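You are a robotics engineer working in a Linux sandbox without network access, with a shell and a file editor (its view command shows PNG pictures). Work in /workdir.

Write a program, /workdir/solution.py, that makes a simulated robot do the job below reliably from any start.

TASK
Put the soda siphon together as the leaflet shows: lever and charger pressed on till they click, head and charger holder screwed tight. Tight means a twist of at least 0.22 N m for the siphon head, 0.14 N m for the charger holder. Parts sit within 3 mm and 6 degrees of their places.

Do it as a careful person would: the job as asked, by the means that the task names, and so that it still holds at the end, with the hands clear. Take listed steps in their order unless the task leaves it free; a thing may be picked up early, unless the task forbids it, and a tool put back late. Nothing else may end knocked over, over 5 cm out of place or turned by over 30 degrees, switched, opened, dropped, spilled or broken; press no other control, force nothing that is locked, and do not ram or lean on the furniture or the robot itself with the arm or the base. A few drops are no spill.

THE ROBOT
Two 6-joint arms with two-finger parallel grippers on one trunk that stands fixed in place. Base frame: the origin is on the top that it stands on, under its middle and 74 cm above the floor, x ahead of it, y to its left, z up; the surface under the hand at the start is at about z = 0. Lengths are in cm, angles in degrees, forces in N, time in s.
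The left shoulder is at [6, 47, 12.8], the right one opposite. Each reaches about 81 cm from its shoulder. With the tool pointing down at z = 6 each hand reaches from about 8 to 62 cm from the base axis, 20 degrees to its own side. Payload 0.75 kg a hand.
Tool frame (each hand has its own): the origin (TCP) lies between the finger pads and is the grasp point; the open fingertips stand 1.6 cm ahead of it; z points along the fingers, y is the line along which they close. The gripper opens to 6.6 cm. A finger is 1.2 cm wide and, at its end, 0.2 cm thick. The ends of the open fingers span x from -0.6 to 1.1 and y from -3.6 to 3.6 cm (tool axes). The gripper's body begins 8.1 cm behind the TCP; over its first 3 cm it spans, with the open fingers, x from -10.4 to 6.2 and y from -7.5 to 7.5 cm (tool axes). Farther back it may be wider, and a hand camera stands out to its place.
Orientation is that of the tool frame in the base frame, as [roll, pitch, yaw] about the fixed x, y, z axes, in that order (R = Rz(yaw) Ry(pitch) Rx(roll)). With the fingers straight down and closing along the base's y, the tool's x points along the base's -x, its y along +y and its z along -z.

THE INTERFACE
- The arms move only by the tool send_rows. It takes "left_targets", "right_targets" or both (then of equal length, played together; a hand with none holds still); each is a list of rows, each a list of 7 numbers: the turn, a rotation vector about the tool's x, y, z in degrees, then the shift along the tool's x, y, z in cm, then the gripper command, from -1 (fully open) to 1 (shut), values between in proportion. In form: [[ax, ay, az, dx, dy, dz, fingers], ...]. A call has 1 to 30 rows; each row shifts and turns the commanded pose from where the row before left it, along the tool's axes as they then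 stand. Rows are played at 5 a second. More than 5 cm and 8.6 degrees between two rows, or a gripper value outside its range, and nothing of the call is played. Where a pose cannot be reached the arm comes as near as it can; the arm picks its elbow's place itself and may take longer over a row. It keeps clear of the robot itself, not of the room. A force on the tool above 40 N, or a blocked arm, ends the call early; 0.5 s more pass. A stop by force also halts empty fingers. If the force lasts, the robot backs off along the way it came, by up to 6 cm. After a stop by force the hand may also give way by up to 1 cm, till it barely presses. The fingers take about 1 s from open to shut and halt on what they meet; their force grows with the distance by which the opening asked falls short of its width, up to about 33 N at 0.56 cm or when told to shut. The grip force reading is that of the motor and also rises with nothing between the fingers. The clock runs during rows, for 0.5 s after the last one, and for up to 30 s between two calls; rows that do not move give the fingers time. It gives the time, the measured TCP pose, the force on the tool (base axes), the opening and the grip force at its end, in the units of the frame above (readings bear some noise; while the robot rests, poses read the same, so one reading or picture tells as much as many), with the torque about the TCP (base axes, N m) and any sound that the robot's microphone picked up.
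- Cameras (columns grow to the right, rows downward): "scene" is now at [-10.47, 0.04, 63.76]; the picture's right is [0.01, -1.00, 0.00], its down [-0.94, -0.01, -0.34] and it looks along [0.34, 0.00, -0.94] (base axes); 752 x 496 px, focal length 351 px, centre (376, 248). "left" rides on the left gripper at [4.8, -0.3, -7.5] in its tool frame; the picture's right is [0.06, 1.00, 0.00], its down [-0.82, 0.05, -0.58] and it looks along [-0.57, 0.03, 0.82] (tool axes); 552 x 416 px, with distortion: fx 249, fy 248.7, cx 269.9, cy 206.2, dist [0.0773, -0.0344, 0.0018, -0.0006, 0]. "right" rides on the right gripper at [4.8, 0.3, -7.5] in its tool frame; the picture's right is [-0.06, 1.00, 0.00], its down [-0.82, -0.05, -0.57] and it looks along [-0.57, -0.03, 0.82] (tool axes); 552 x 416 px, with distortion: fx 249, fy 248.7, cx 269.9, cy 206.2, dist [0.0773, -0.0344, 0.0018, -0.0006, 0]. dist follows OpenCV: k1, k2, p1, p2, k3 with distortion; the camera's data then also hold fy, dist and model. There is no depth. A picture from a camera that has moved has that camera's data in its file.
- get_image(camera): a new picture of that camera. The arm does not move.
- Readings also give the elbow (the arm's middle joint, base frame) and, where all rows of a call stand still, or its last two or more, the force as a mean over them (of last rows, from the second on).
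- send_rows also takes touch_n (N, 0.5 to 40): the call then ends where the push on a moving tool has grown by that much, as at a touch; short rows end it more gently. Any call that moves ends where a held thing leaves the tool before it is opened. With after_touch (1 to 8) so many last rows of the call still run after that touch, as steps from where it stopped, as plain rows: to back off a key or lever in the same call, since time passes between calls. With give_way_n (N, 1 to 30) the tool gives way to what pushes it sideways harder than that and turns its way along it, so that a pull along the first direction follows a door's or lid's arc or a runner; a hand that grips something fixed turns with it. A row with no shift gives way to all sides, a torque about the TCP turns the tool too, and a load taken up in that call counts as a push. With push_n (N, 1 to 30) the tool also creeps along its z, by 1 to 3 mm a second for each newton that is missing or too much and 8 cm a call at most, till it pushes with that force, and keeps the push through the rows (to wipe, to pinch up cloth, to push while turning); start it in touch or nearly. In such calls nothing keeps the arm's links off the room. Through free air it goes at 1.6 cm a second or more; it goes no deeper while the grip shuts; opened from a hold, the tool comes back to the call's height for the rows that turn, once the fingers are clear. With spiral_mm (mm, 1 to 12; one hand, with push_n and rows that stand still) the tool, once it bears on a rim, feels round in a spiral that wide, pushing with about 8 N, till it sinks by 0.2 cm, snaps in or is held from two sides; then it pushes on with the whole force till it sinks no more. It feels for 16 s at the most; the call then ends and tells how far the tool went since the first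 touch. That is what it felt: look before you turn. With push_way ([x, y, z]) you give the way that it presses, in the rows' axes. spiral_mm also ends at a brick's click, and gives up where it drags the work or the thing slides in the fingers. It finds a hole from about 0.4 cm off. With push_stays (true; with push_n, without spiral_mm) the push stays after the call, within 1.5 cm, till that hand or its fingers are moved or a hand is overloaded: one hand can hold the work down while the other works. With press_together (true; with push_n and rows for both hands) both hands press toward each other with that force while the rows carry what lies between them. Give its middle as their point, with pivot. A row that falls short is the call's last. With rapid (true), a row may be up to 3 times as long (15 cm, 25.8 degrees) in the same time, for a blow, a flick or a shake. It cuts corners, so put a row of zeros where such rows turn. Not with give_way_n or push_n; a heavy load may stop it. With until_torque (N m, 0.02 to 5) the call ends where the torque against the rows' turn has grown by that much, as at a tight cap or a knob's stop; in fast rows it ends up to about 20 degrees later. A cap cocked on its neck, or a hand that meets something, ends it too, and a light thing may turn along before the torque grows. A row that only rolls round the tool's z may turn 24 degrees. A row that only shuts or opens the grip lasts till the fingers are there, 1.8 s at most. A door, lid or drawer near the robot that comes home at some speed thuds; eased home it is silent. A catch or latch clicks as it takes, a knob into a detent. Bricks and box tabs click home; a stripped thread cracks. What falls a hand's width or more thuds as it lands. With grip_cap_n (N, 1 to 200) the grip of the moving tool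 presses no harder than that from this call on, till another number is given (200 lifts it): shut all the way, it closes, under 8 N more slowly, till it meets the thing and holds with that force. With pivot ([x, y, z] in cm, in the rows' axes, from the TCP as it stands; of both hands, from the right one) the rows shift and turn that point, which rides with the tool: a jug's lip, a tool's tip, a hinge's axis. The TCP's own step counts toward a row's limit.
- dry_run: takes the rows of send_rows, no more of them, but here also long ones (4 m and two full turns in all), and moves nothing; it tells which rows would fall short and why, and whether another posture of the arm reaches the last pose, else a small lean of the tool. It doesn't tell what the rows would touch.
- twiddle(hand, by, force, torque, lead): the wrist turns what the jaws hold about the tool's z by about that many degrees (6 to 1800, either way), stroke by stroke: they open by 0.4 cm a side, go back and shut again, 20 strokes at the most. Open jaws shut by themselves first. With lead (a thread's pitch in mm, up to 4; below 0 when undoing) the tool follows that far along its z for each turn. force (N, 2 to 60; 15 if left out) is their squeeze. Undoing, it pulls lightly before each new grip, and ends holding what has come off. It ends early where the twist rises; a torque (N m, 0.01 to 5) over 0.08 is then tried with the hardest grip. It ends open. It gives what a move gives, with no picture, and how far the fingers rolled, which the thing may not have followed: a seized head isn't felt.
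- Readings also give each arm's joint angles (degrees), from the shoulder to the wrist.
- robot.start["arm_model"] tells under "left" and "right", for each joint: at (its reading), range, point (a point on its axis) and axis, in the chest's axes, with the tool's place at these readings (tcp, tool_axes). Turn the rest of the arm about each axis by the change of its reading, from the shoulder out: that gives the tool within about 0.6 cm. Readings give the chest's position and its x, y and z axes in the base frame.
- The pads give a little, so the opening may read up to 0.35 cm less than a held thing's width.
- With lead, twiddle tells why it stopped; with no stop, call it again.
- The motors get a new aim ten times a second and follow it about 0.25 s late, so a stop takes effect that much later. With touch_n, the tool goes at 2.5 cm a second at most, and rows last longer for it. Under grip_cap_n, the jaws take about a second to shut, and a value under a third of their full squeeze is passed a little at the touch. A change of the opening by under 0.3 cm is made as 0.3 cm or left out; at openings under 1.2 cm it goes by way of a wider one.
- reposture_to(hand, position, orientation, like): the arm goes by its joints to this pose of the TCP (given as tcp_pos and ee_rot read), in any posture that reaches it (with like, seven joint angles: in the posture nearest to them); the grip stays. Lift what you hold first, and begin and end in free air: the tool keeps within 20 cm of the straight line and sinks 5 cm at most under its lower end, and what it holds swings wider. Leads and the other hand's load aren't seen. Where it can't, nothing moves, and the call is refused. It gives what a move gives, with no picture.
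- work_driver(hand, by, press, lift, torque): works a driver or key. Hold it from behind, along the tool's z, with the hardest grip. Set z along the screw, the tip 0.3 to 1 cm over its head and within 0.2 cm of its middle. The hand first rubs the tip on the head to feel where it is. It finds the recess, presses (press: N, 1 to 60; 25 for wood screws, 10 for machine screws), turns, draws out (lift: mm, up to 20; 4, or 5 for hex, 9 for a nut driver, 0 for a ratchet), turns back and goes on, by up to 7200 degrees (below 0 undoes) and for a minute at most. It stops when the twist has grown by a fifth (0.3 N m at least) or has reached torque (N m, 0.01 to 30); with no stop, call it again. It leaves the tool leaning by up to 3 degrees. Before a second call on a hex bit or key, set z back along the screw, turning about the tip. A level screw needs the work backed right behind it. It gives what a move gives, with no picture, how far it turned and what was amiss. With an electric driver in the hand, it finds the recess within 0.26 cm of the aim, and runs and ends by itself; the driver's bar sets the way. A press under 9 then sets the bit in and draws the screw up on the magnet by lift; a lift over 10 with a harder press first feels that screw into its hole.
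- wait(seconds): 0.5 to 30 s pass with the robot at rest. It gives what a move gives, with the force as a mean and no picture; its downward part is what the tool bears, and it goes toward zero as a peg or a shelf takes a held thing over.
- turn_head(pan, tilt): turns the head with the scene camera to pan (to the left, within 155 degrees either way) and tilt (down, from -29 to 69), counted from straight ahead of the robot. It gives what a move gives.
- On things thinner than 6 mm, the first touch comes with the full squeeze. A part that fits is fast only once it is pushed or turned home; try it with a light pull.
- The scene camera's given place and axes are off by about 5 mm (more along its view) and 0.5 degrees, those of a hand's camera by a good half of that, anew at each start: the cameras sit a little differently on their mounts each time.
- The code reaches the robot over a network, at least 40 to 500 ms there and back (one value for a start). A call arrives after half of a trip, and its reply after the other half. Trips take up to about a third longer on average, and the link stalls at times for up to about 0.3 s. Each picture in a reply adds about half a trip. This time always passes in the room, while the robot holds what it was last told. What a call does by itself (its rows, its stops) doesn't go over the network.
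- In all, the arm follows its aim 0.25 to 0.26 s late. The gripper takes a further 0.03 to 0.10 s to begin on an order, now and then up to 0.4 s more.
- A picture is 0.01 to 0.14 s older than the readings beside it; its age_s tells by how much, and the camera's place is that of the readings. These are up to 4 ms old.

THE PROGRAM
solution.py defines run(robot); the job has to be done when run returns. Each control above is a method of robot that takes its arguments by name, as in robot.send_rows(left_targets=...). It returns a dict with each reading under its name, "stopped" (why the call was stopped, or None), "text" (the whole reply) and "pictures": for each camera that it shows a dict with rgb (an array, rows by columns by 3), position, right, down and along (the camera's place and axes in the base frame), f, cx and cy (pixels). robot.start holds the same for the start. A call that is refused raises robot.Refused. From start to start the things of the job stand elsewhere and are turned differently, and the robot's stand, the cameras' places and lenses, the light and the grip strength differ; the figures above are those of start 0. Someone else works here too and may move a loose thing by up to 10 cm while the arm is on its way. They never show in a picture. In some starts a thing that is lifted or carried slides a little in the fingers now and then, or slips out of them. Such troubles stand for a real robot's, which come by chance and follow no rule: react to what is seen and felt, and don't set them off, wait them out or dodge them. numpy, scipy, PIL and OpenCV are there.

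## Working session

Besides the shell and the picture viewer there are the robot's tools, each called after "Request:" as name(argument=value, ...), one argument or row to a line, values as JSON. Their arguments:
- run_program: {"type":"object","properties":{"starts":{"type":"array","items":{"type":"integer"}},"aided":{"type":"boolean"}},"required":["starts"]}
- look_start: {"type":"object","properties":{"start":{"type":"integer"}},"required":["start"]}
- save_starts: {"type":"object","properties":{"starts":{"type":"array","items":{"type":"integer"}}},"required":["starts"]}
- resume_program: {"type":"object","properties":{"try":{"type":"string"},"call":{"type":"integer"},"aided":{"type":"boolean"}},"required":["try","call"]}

Start 0 reads:
time: 0.0
left_tcp_pos: [33.01, 12.86, 26.44]
left_ee_rot: [179.4, -0.5, 179.9]
left_force: [0.3, 0.3, 0.3]
left_torque: [0.01, -0.05, 0.01]
left_gripper_width: 6.6
left_grasp_force: 0.0
left_joint angles: [51.6, 17.1, 0.0, 60.0, 0.0, 103.6, 51.5]
left_elbow: [15.0, 35.62, 39.7]
right_tcp_pos: [32.01, -15.23, 26.44]
right_ee_rot: [-179.4, -0.4, -180.0]
right_force: [0.5, -0.7, -1.0]
right_torque: [0.05, 0.01, -0.01]
right_gripper_width: 6.6
right_grasp_force: 0.1
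right_joint angles: [50.7, 11.5, 0.0, 68.1, 0.0, 101.1, 50.6]
right_elbow: [13.5, -37.89, 41.0]
chest position: [-0.02, 0.01, 12.8]
chest axes: [[1.0, -0.0004, 0.0], [0.0004, 1.0, 0.0], [0.0, 0.0, 1.0]]
head pan, tilt: [0.4, 70.1]
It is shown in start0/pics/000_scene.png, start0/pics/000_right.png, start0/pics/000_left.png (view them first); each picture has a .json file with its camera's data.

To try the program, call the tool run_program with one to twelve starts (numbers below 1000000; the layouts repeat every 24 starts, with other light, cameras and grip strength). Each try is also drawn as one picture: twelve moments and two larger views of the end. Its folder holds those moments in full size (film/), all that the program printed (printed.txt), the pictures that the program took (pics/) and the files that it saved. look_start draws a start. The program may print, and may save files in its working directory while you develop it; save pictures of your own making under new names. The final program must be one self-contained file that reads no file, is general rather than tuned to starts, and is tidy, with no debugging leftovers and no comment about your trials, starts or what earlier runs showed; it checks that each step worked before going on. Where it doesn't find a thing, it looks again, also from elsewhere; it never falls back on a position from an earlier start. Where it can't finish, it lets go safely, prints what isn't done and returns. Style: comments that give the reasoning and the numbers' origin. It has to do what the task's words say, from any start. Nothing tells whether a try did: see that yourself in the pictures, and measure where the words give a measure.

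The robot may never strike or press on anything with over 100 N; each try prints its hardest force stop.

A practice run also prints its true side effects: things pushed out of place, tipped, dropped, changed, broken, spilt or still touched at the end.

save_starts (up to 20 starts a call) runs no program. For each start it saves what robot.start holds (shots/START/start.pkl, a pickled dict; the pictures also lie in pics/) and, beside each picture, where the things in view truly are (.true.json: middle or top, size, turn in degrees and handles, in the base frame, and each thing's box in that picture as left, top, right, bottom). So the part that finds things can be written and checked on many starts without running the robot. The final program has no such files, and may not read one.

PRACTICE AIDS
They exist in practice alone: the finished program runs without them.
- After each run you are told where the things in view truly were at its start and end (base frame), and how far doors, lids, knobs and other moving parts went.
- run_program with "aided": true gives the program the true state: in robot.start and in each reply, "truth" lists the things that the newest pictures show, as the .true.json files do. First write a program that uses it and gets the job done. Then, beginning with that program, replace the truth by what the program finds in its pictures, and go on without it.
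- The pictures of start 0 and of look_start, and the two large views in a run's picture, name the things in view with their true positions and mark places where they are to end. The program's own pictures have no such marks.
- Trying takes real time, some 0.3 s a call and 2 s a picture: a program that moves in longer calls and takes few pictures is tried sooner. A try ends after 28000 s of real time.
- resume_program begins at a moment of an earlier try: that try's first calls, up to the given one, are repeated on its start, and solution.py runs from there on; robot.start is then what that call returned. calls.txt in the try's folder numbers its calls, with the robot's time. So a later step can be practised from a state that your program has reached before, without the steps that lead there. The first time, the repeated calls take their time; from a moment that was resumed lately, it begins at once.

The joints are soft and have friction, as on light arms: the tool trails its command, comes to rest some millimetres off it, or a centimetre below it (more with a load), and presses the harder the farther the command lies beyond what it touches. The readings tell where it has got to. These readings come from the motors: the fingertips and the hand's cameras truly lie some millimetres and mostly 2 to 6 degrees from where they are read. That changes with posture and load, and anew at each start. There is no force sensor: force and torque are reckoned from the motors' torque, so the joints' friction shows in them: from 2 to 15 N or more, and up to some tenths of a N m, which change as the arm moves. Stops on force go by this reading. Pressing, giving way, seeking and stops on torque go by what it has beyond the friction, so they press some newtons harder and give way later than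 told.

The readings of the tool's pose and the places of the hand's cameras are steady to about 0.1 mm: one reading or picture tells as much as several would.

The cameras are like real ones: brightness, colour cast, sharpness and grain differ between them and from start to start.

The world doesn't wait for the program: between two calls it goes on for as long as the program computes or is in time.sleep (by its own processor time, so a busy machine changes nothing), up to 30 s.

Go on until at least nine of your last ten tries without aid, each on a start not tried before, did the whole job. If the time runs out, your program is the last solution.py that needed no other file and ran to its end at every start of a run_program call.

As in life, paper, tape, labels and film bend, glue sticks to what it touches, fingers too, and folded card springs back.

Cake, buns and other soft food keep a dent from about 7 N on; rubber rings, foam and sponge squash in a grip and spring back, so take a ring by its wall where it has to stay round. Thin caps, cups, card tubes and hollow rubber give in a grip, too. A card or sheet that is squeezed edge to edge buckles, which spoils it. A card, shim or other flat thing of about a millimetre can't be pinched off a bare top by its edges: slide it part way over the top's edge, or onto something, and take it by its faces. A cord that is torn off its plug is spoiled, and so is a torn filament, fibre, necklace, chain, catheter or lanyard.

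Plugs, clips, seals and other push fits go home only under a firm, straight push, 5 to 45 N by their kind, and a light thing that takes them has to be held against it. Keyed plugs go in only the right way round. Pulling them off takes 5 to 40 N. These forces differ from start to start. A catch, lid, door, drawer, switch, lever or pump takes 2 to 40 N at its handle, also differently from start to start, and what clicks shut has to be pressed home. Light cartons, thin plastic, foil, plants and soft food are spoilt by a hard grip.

```bash
cd /workdir; ls -laR . | head -50; for f in start0/pics/*.json; do echo $f; cat $f; echo; done; nproc; free -g; python3 -c "import numpy, scipy, cv2, PIL; print(numpy.__version__, scipy.__version__, cv2.__version__, PIL.__version__)"; pip list 2>/dev/null
```

```text
.:
total 16
drwxr-xr-x  4 agent agent 4096 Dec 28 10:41 .
drwxr-xr-x 22 root  root  4096 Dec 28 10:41 ..
drwxr-xr-x  2 agent agent 4096 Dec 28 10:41 pics
drwxr-xr-x  3 agent agent 4096 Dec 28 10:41 start0

./pics:
total 8
drwxr-xr-x 2 agent agent 4096 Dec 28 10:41 .
drwxr-xr-x 4 agent agent 4096 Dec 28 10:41 ..

./start0:
total 12
drwxr-xr-x 3 agent agent 4096 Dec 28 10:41 .
drwxr-xr-x 4 agent agent 4096 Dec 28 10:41 ..
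drwxr-xr-x 2 agent agent 4096 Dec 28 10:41 pics

./start0/pics:
total 1100
drwxr-xr-x 2 agent agent   4096 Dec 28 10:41 .
drwxr-xr-x 3 agent agent   4096 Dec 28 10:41 ..
-rw-r--r-- 1 agent agent    274 Jan  1  1970 000_left.json
-rw-r--r-- 1 agent agent 314183 Jan  1  1970 000_left.png
-rw-r--r-- 1 agent agent    275 Jan  1  1970 000_right.json
-rw-r--r-- 1 agent agent 293585 Jan  1  1970 000_right.png
-rw-r--r-- 1 agent agent    192 Jan  1  1970 000_scene.json
-rw-r--r-- 1 agent agent 495556 Jan  1  1970 000_scene.png
start0/pics/000_left.json
{"position": [28.28, 12.42, 33.93], "right": [-0.0579, 0.9983, 0.0103], "down": [0.8215, 0.0418, 0.5686], "along": [0.5672, 0.0414, -0.8225], "f": 249.0, "cx": 269.9, "cy": 206.2, "fy": 248.7, "dist": [0.0773, -0.0344, 0.0018, -0.0006, 0], "model": "radial", "age_s": 0.043}
start0/pics/000_right.json
{"position": [27.24, -14.85, 34.0], "right": [0.0591, 0.9982, -0.0105], "down": [0.821, -0.0426, 0.5693], "along": [0.5679, -0.0422, -0.8221], "f": 249.0, "cx": 269.9, "cy": 206.2, "fy": 248.7, "dist": [0.0773, -0.0344, 0.0018, -0.0006, 0], "model": "radial", "age_s": 0.018}
start0/pics/000_scene.json
{"position": [-10.47, 0.04, 63.76], "right": [0.0069, -1.0, 0.0], "down": [-0.9404, -0.0065, -0.3401], "along": [0.3401, 0.0023, -0.9404], "f": 351.4, "cx": 376.0, "cy": 248.0, "age_s": 0.036}
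2
               total        used        free      shared  buff/cache   available
Mem:               3           0           3           0           0           3
Swap:              0           0           0
2.3.5 1.16.1 4.12.0 12.3.0
```

View /workdir/start0/pics/000_scene.png

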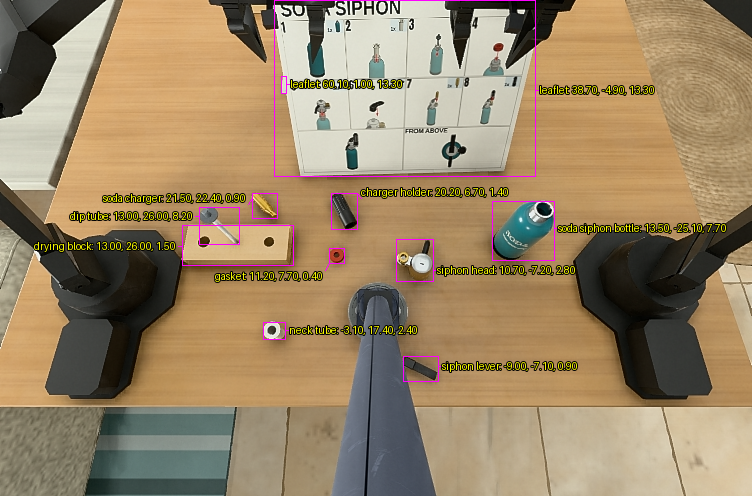

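View /workdir/start0/pics/000_right.png

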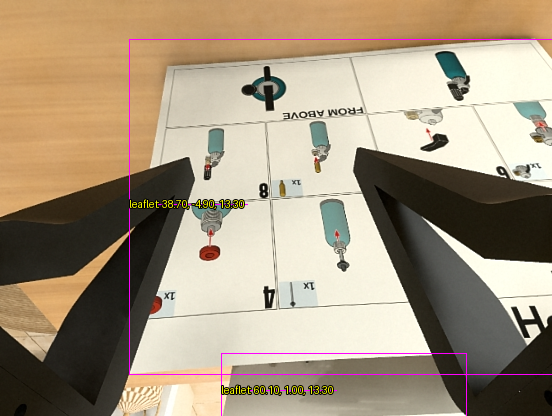

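View /workdir/start0/pics/000_left.png

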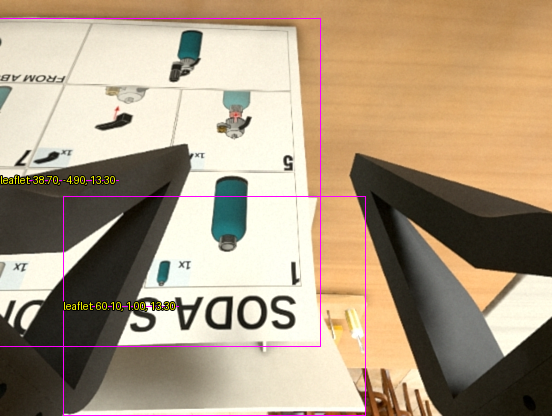

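Request:
save_starts(
  starts=[0,1,2,3,4,5,6,7,8,9,10,11,12,13,14,15,16,17,18,19],
)

```text
shots/0: start.pkl, pics/000_scene.true.json, pics/000_right.true.json, pics/000_left.true.json
shots/1: start.pkl, pics/000_scene.true.json, pics/000_right.true.json, pics/000_left.true.json
shots/2: start.pkl, pics/000_scene.true.json, pics/000_right.true.json, pics/000_left.true.json
shots/3: start.pkl, pics/000_scene.true.json, pics/000_right.true.json, pics/000_left.true.json
shots/4: start.pkl, pics/000_scene.true.json, pics/000_right.true.json, pics/000_left.true.json
shots/5: start.pkl, pics/000_scene.true.json, pics/000_right.true.json, pics/000_left.true.json
shots/6: start.pkl, pics/000_scene.true.json, pics/000_right.true.json, pics/000_left.true.json
shots/7: start.pkl, pics/000_scene.true.json, pics/000_right.true.json, pics/000_left.true.json
shots/8: start.pkl, pics/000_scene.true.json, pics/000_right.true.json, pics/000_left.true.json
shots/9: start.pkl, pics/000_scene.true.json, pics/000_right.true.json, pics/000_left.true.json
shots/10: start.pkl, pics/000_scene.true.json, pics/000_right.true.json, pics/000_left.true.json
shots/11: start.pkl, pics/000_scene.true.json, pics/000_right.true.json, pics/000_left.true.json
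shots/12: start.pkl, pics/000_scene.true.json, pics/000_right.true.json, pics/000_left.true.json
shots/13: start.pkl, pics/000_scene.true.json, pics/000_right.true.json, pics/000_left.true.json
shots/14: start.pkl, pics/000_scene.true.json, pics/000_right.true.json, pics/000_left.true.json
shots/15: start.pkl, pics/000_scene.true.json, pics/000_right.true.json, pics/000_left.true.json
shots/16: start.pkl, pics/000_scene.true.json, pics/000_right.true.json, pics/000_left.true.json
shots/17: start.pkl, pics/000_scene.true.json, pics/000_right.true.json, pics/000_left.true.json
shots/18: start.pkl, pics/000_scene.true.json, pics/000_right.true.json, pics/000_left.true.json
shots/19: start.pkl, pics/000_scene.true.json, pics/000_right.true.json, pics/000_left.true.json
```

Request:
look_start(
  start=1,
)

```text
time: 0.0
left_tcp_pos: [30.43, 41.87, 26.59]
left_ee_rot: [179.8, -0.4, 179.9]
left_force: [0.4, -0.6, 0.3]
left_torque: [0.02, -0.03, -0.03]
left_gripper_width: 6.6
left_grasp_force: 0.0
left_joint angles: [12.0, -20.0, 0.0, 103.2, -0.1, 97.2, 11.8]
left_elbow: [1.39, 48.0, 43.0]
right_tcp_pos: [30.08, -46.97, 32.61]
right_ee_rot: [-180.0, -0.4, 179.9]
right_force: [1.0, 0.6, 0.5]
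right_torque: [0.0, 0.03, 0.03]
right_gripper_width: 6.6
right_grasp_force: 0.1
right_joint angles: [0.0, -19.2, 0.0, 90.8, 0.0, 108.9, 0.2]
right_elbow: [1.7, -47.0, 43.1]
chest position: [-0.01, -0.01, 12.81]
chest axes: [[1.0, 0.0, 0.0], [0.0, 1.0, 0.0], [0.0, 0.0, 1.0]]
head pan, tilt: [20.1, 60.5]
pictures: runs/002_start1/pics/000_scene.png, runs/002_start1/pics/000_right.png, runs/002_start1/pics/000_left.png
```

```bash
cd /workdir; ls -R shots/0 runs; cat shots/0/pics/000_scene.true.json; echo; python3 -c "
import pickle
d=pickle.load(open('shots/0/start.pkl','rb'))
for k,v in d.items():
    if k=='pictures':
        for c,p in v.items(): print(c,{a:(b if a!='rgb' else b.shape) for a,b in p.items()})
    else: print(k, repr(v))
"
```

```text
runs:
002_start1

runs/002_start1:
pics

runs/002_start1/pics:
000_left.json
000_left.png
000_right.json
000_right.png
000_scene.json
000_scene.png

shots/0:
pics
start.pkl

shots/0/pics:
000_left.json
000_left.png
000_left.true.json
000_right.json
000_right.png
000_right.true.json
000_scene.json
000_scene.png
000_scene.true.json
{"time_s": 0.0, "things": [{"name": "soda siphon bottle", "centre": [13.5, -25.1, 7.7], "size": [6.3, 6.3, 15.4], "yaw": -128.0, "tilt": 0, "foot_top_z": [0.0, 15.4], "box": [492, 201, 554, 260]}, {"name": "neck tube", "centre": [-3.1, 17.4, 2.4], "size": [2.8, 2.6, 4.8], "yaw": 15.0, "tilt": 0, "foot_top_z": [0.0, 4.8], "box": [263, 322, 285, 339]}, {"name": "dip tube", "centre": [13.0, 26.0, 8.2], "size": [2.8, 2.8, 15.3], "yaw": -90.0, "tilt": 0, "foot_top_z": [0.6, 15.9], "box": [199, 207, 239, 244]}, {"name": "gasket", "centre": [11.2, 7.7, 0.4], "size": [2.8, 2.6, 0.8], "yaw": 19.0, "tilt": 0, "foot_top_z": [0.0, 0.8], "box": [329, 248, 344, 263]}, {"name": "siphon head", "centre": [10.7, -7.2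, 2.8], "size": [6.6, 7.9, 5.5], "yaw": 72.0, "tilt": 0, "foot_top_z": [0.0, 5.5], "box": [396, 239, 433, 281]}, {"name": "siphon lever", "centre": [-9.0, -7.1, 0.9], "size": [1.6, 6.1, 1.7], "yaw": 155.0, "tilt": 0, "foot_top_z": [0.0, 1.7], "box": [403, 356, 438, 381]}, {"name": "soda charger", "centre": [21.5, 22.4, 0.9], "size": [1.8, 1.8, 6.5], "yaw": -135.0, "tilt": 90, "foot_top_z": [0.0, 1.8], "box": [252, 193, 277, 218]}, {"name": "charger holder", "centre": [20.2, 6.7, 1.4], "size": [2.7, 2.7, 7.0], "yaw": -153.0, "tilt": 90, "foot_top_z": [0.0, 2.7], "box": [331, 193, 357, 229]}, {"name": "leaflet", "centre": [38.7, -4.9, 13.3], "size": [42.0, 19.3, 26.5], "yaw": -88.0, "tilt": 0, "foot_top_z": [0.0, 26.5], "box": [274, 0, 535, 176]}, {"name": "drying block", "centre": [13.0, 26.0, 1.5], "size": [19.0, 7.0, 3.0], "yaw": -90.0, "tilt": 0, "foot_top_z": [0.0, 3.0], "box": [182, 225, 293, 265]}, {"name": "leaflet", "centre": [60.1, 1.0, 13.3], "size": [42.0, 19.3, 26.5], "yaw": 90.0, "tilt": 0, "foot_top_z": [0.0, 26.5], "box": [281, 76, 286, 93]}]}
stopped None
text 'time: 0.0\nleft_tcp_pos: [33.01, 12.86, 26.44]\nleft_ee_rot: [179.4, -0.5, 179.9]\nleft_force: [0.3, 0.3, 0.3]\nleft_torque: [0.01, -0.05, 0.01]\nleft_gripper_width: 6.6\nleft_grasp_force: 0.0\nleft_joint angles: [51.6, 17.1, 0.0, 60.0, 0.0, 103.6, 51.5]\nleft_elbow: [15.0, 35.62, 39.7]\nright_tcp_pos: [32.01, -15.23, 26.44]\nright_ee_rot: [-179.4, -0.4, -180.0]\nright_force: [0.5, -0.7, -1.0]\nright_torque: [0.05, 0.01, -0.01]\nright_gripper_width: 6.6\nright_grasp_force: 0.1\nright_joint angles: [50.7, 11.5, 0.0, 68.1, 0.0, 101.1, 50.6]\nright_elbow: [13.5, -37.89, 41.0]\nchest position: [-0.02, 0.01, 12.8]\nchest axes: [[1.0, -0.0004, 0.0], [0.0004, 1.0, 0.0], [0.0, 0.0, 1.0]]\nhead pan, tilt: [0.4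, 70.1]'
time 0.0
left_tcp_pos [33.01, 12.86, 26.44]
left_ee_rot [179.4, -0.5, 179.9]
left_force [0.3, 0.3, 0.3]
left_torque [0.01, -0.05, 0.01]
left_gripper_width 6.6
left_grasp_force 0.0
left_joint angles [51.6, 17.1, 0.0, 60.0, 0.0, 103.6, 51.5]
left_elbow [15.0, 35.62, 39.7]
right_tcp_pos [32.01, -15.23, 26.44]
right_ee_rot [-179.4, -0.4, -180.0]
right_force [0.5, -0.7, -1.0]
right_torque [0.05, 0.01, -0.01]
right_gripper_width 6.6
right_grasp_force 0.1
right_joint angles [50.7, 11.5, 0.0, 68.1, 0.0, 101.1, 50.6]
right_elbow [13.5, -37.89, 41.0]
chest position [-0.02, 0.01, 12.8]
chest axes [[1.0, -0.0004, 0.0], [0.0004, 1.0, 0.0], [0.0, 0.0, 1.0]]
head pan, tilt [0.4, 70.1]
scene {'position': array([-1.047e+01,  4.000e-02,  6.376e+01]), 'right': array([ 0.0069, -1.    ,  0.    ]), 'down': array([-0.9404, -0.0065, -0.3401]), 'along': array([ 0.3401,  0.0023, -0.9404]), 'f': 351.4, 'cx': 376.0, 'cy': 248.0, 'age_s': 0.036, 'rgb': (496, 752, 3)}
right {'position': array([ 27.24, -14.85,  34.  ]), 'right': array([ 0.0591,  0.9982, -0.0105]), 'down': array([ 0.821 , -0.0426,  0.5693]), 'along': array([ 0.5679, -0.0422, -0.8221]), 'f': 249.0, 'cx': 269.9, 'cy': 206.2, 'fy': 248.7, 'dist': array([ 0.0773, -0.0344,  0.0018, -0.0006,  0.    ]), 'model': 'radial', 'age_s': 0.018, 'rgb': (416, 552, 3)}
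left {'position': array([28.28, 12.42, 33.93]), 'right': array([-0.0579,  0.9983,  0.0103]), 'down': array([0.8215, 0.0418, 0.5686]), 'along': array([ 0.5672,  0.0414, -0.8225]), 'f': 249.0, 'cx': 269.9, 'cy': 206.2, 'fy': 248.7, 'dist': array([ 0.0773, -0.0344,  0.0018, -0.0006,  0.    ]), 'model': 'radial', 'age_s': 0.043, 'rgb': (416, 552, 3)}
arm_model {'left': {'at': [51.6, 17.12, 0.0, 59.99, 0.05, 103.64, 51.48], 'range': [[-175.0, 175.0], [-104.0, 70.0], [0.0, 0.0], [2.0, 178.0], [-175.0, 175.0], [-105.0, 126.0], [-175.0, 175.0]], 'point': [[6.0, 47.0, -4.8], [6.0, 47.0, 0.0], [6.0, 47.0, 0.0], [15.02, 35.62, 26.92], [27.13, 20.34, 31.38], [33.19, 12.7, 33.62], [33.09, 12.81, 23.14]], 'axis': [[0.0, 0.0, -1.0], [0.7837, 0.6212, 0.0], [0.0, 0.0, 0.0], [0.7837, 0.6212, 0.0], [-0.6055, 0.7639, -0.2231], [0.7838, 0.621, -0.0008], [0.0087, -0.0098, 0.9999]], 'slides': [False, False, False, False, False, False, False], 'tcp': [33.02, 12.9, 13.64], 'tool_axes': [[-1.0, 0.0014, 0.008], [0.0015, 1.0, 0.0098], [-0.0079, 0.0098, -0.9999]]}, 'right': {'at': [50.72, 11.5, 0.0, 68.11, -0.01, 101.14, 50.62], 'range': [[-175.0, 175.0], [-104.0, 70.0], [0.0, 0.0], [2.0, 178.0], [-175.0, 175.0], [-105.0, 126.0], [-175.0, 175.0]], 'point': [[6.0, -47.0, -4.8], [6.0, -47.0, 0.0], [6.0, -47.0, 0.0], [13.48, -37.85, 28.21], [25.94, -22.62, 31.82], [32.16, -15.01, 33.62], [32.08, -15.12, 23.15]], 'axis': [[0.0, 0.0, 1.0], [-0.7741, 0.6331, 0.0], [0.0, 0.0, 0.0], [-0.7741, 0.6331, 0.0], [0.6227, 0.7614, 0.1804], [-0.7741, 0.6331, -0.0001], [-0.0081, -0.0102, -0.9999]], 'slides': [False, False, False, False, False, False, False], 'tcp': [32.01, -15.21, 13.65], 'tool_axes': [[-1.0, -0.0008, 0.0073], [-0.0009, 0.9999, -0.0102], [-0.0073, -0.0102, -0.9999]]}}
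```

View /workdir/runs/002_start1/pics/000_scene.png

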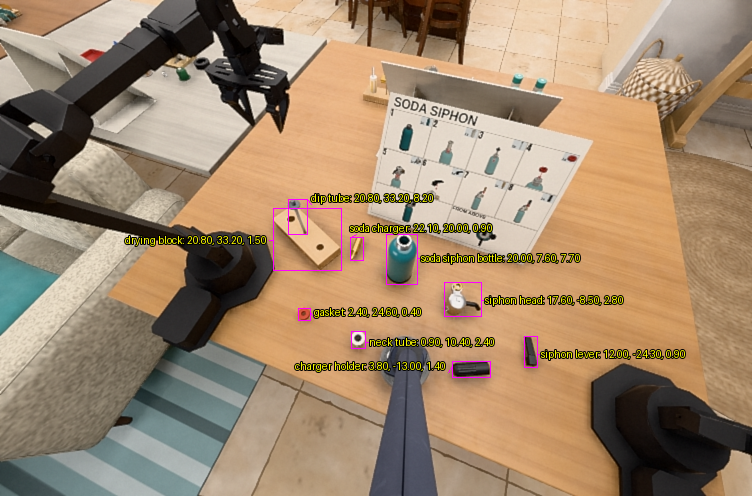

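Request:
save_starts(
  starts=[20,21,22,23,24,25,26,27,28,29,30,31,32,33,34,35,36,37,38,39],
)

```text
shots/20: start.pkl, pics/000_scene.true.json, pics/000_right.true.json, pics/000_left.true.json
shots/21: start.pkl, pics/000_scene.true.json, pics/000_right.true.json, pics/000_left.true.json
shots/22: start.pkl, pics/000_scene.true.json, pics/000_right.true.json, pics/000_left.true.json
shots/23: start.pkl, pics/000_scene.true.json, pics/000_right.true.json, pics/000_left.true.json
shots/24: start.pkl, pics/000_scene.true.json, pics/000_right.true.json, pics/000_left.true.json
shots/25: start.pkl, pics/000_scene.true.json, pics/000_right.true.json, pics/000_left.true.json
shots/26: start.pkl, pics/000_scene.true.json, pics/000_right.true.json, pics/000_left.true.json
shots/27: start.pkl, pics/000_scene.true.json, pics/000_right.true.json, pics/000_left.true.json
shots/28: start.pkl, pics/000_scene.true.json, pics/000_right.true.json, pics/000_left.true.json
shots/29: start.pkl, pics/000_scene.true.json, pics/000_right.true.json, pics/000_left.true.json
shots/30: start.pkl, pics/000_scene.true.json, pics/000_right.true.json, pics/000_left.true.json
shots/31: start.pkl, pics/000_scene.true.json, pics/000_right.true.json, pics/000_left.true.json
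shots/32: start.pkl, pics/000_scene.true.json, pics/000_right.true.json, pics/000_left.true.json
shots/33: start.pkl, pics/000_scene.true.json, pics/000_right.true.json, pics/000_left.true.json
shots/34: start.pkl, pics/000_scene.true.json, pics/000_right.true.json, pics/000_left.true.json
shots/35: start.pkl, pics/000_scene.true.json, pics/000_right.true.json, pics/000_left.true.json
shots/36: start.pkl, pics/000_scene.true.json, pics/000_right.true.json, pics/000_left.true.json
shots/37: start.pkl, pics/000_scene.true.json, pics/000_right.true.json, pics/000_left.true.json
shots/38: start.pkl, pics/000_scene.true.json, pics/000_right.true.json, pics/000_left.true.json
shots/39: start.pkl, pics/000_scene.true.json, pics/000_right.true.json, pics/000_left.true.json
```

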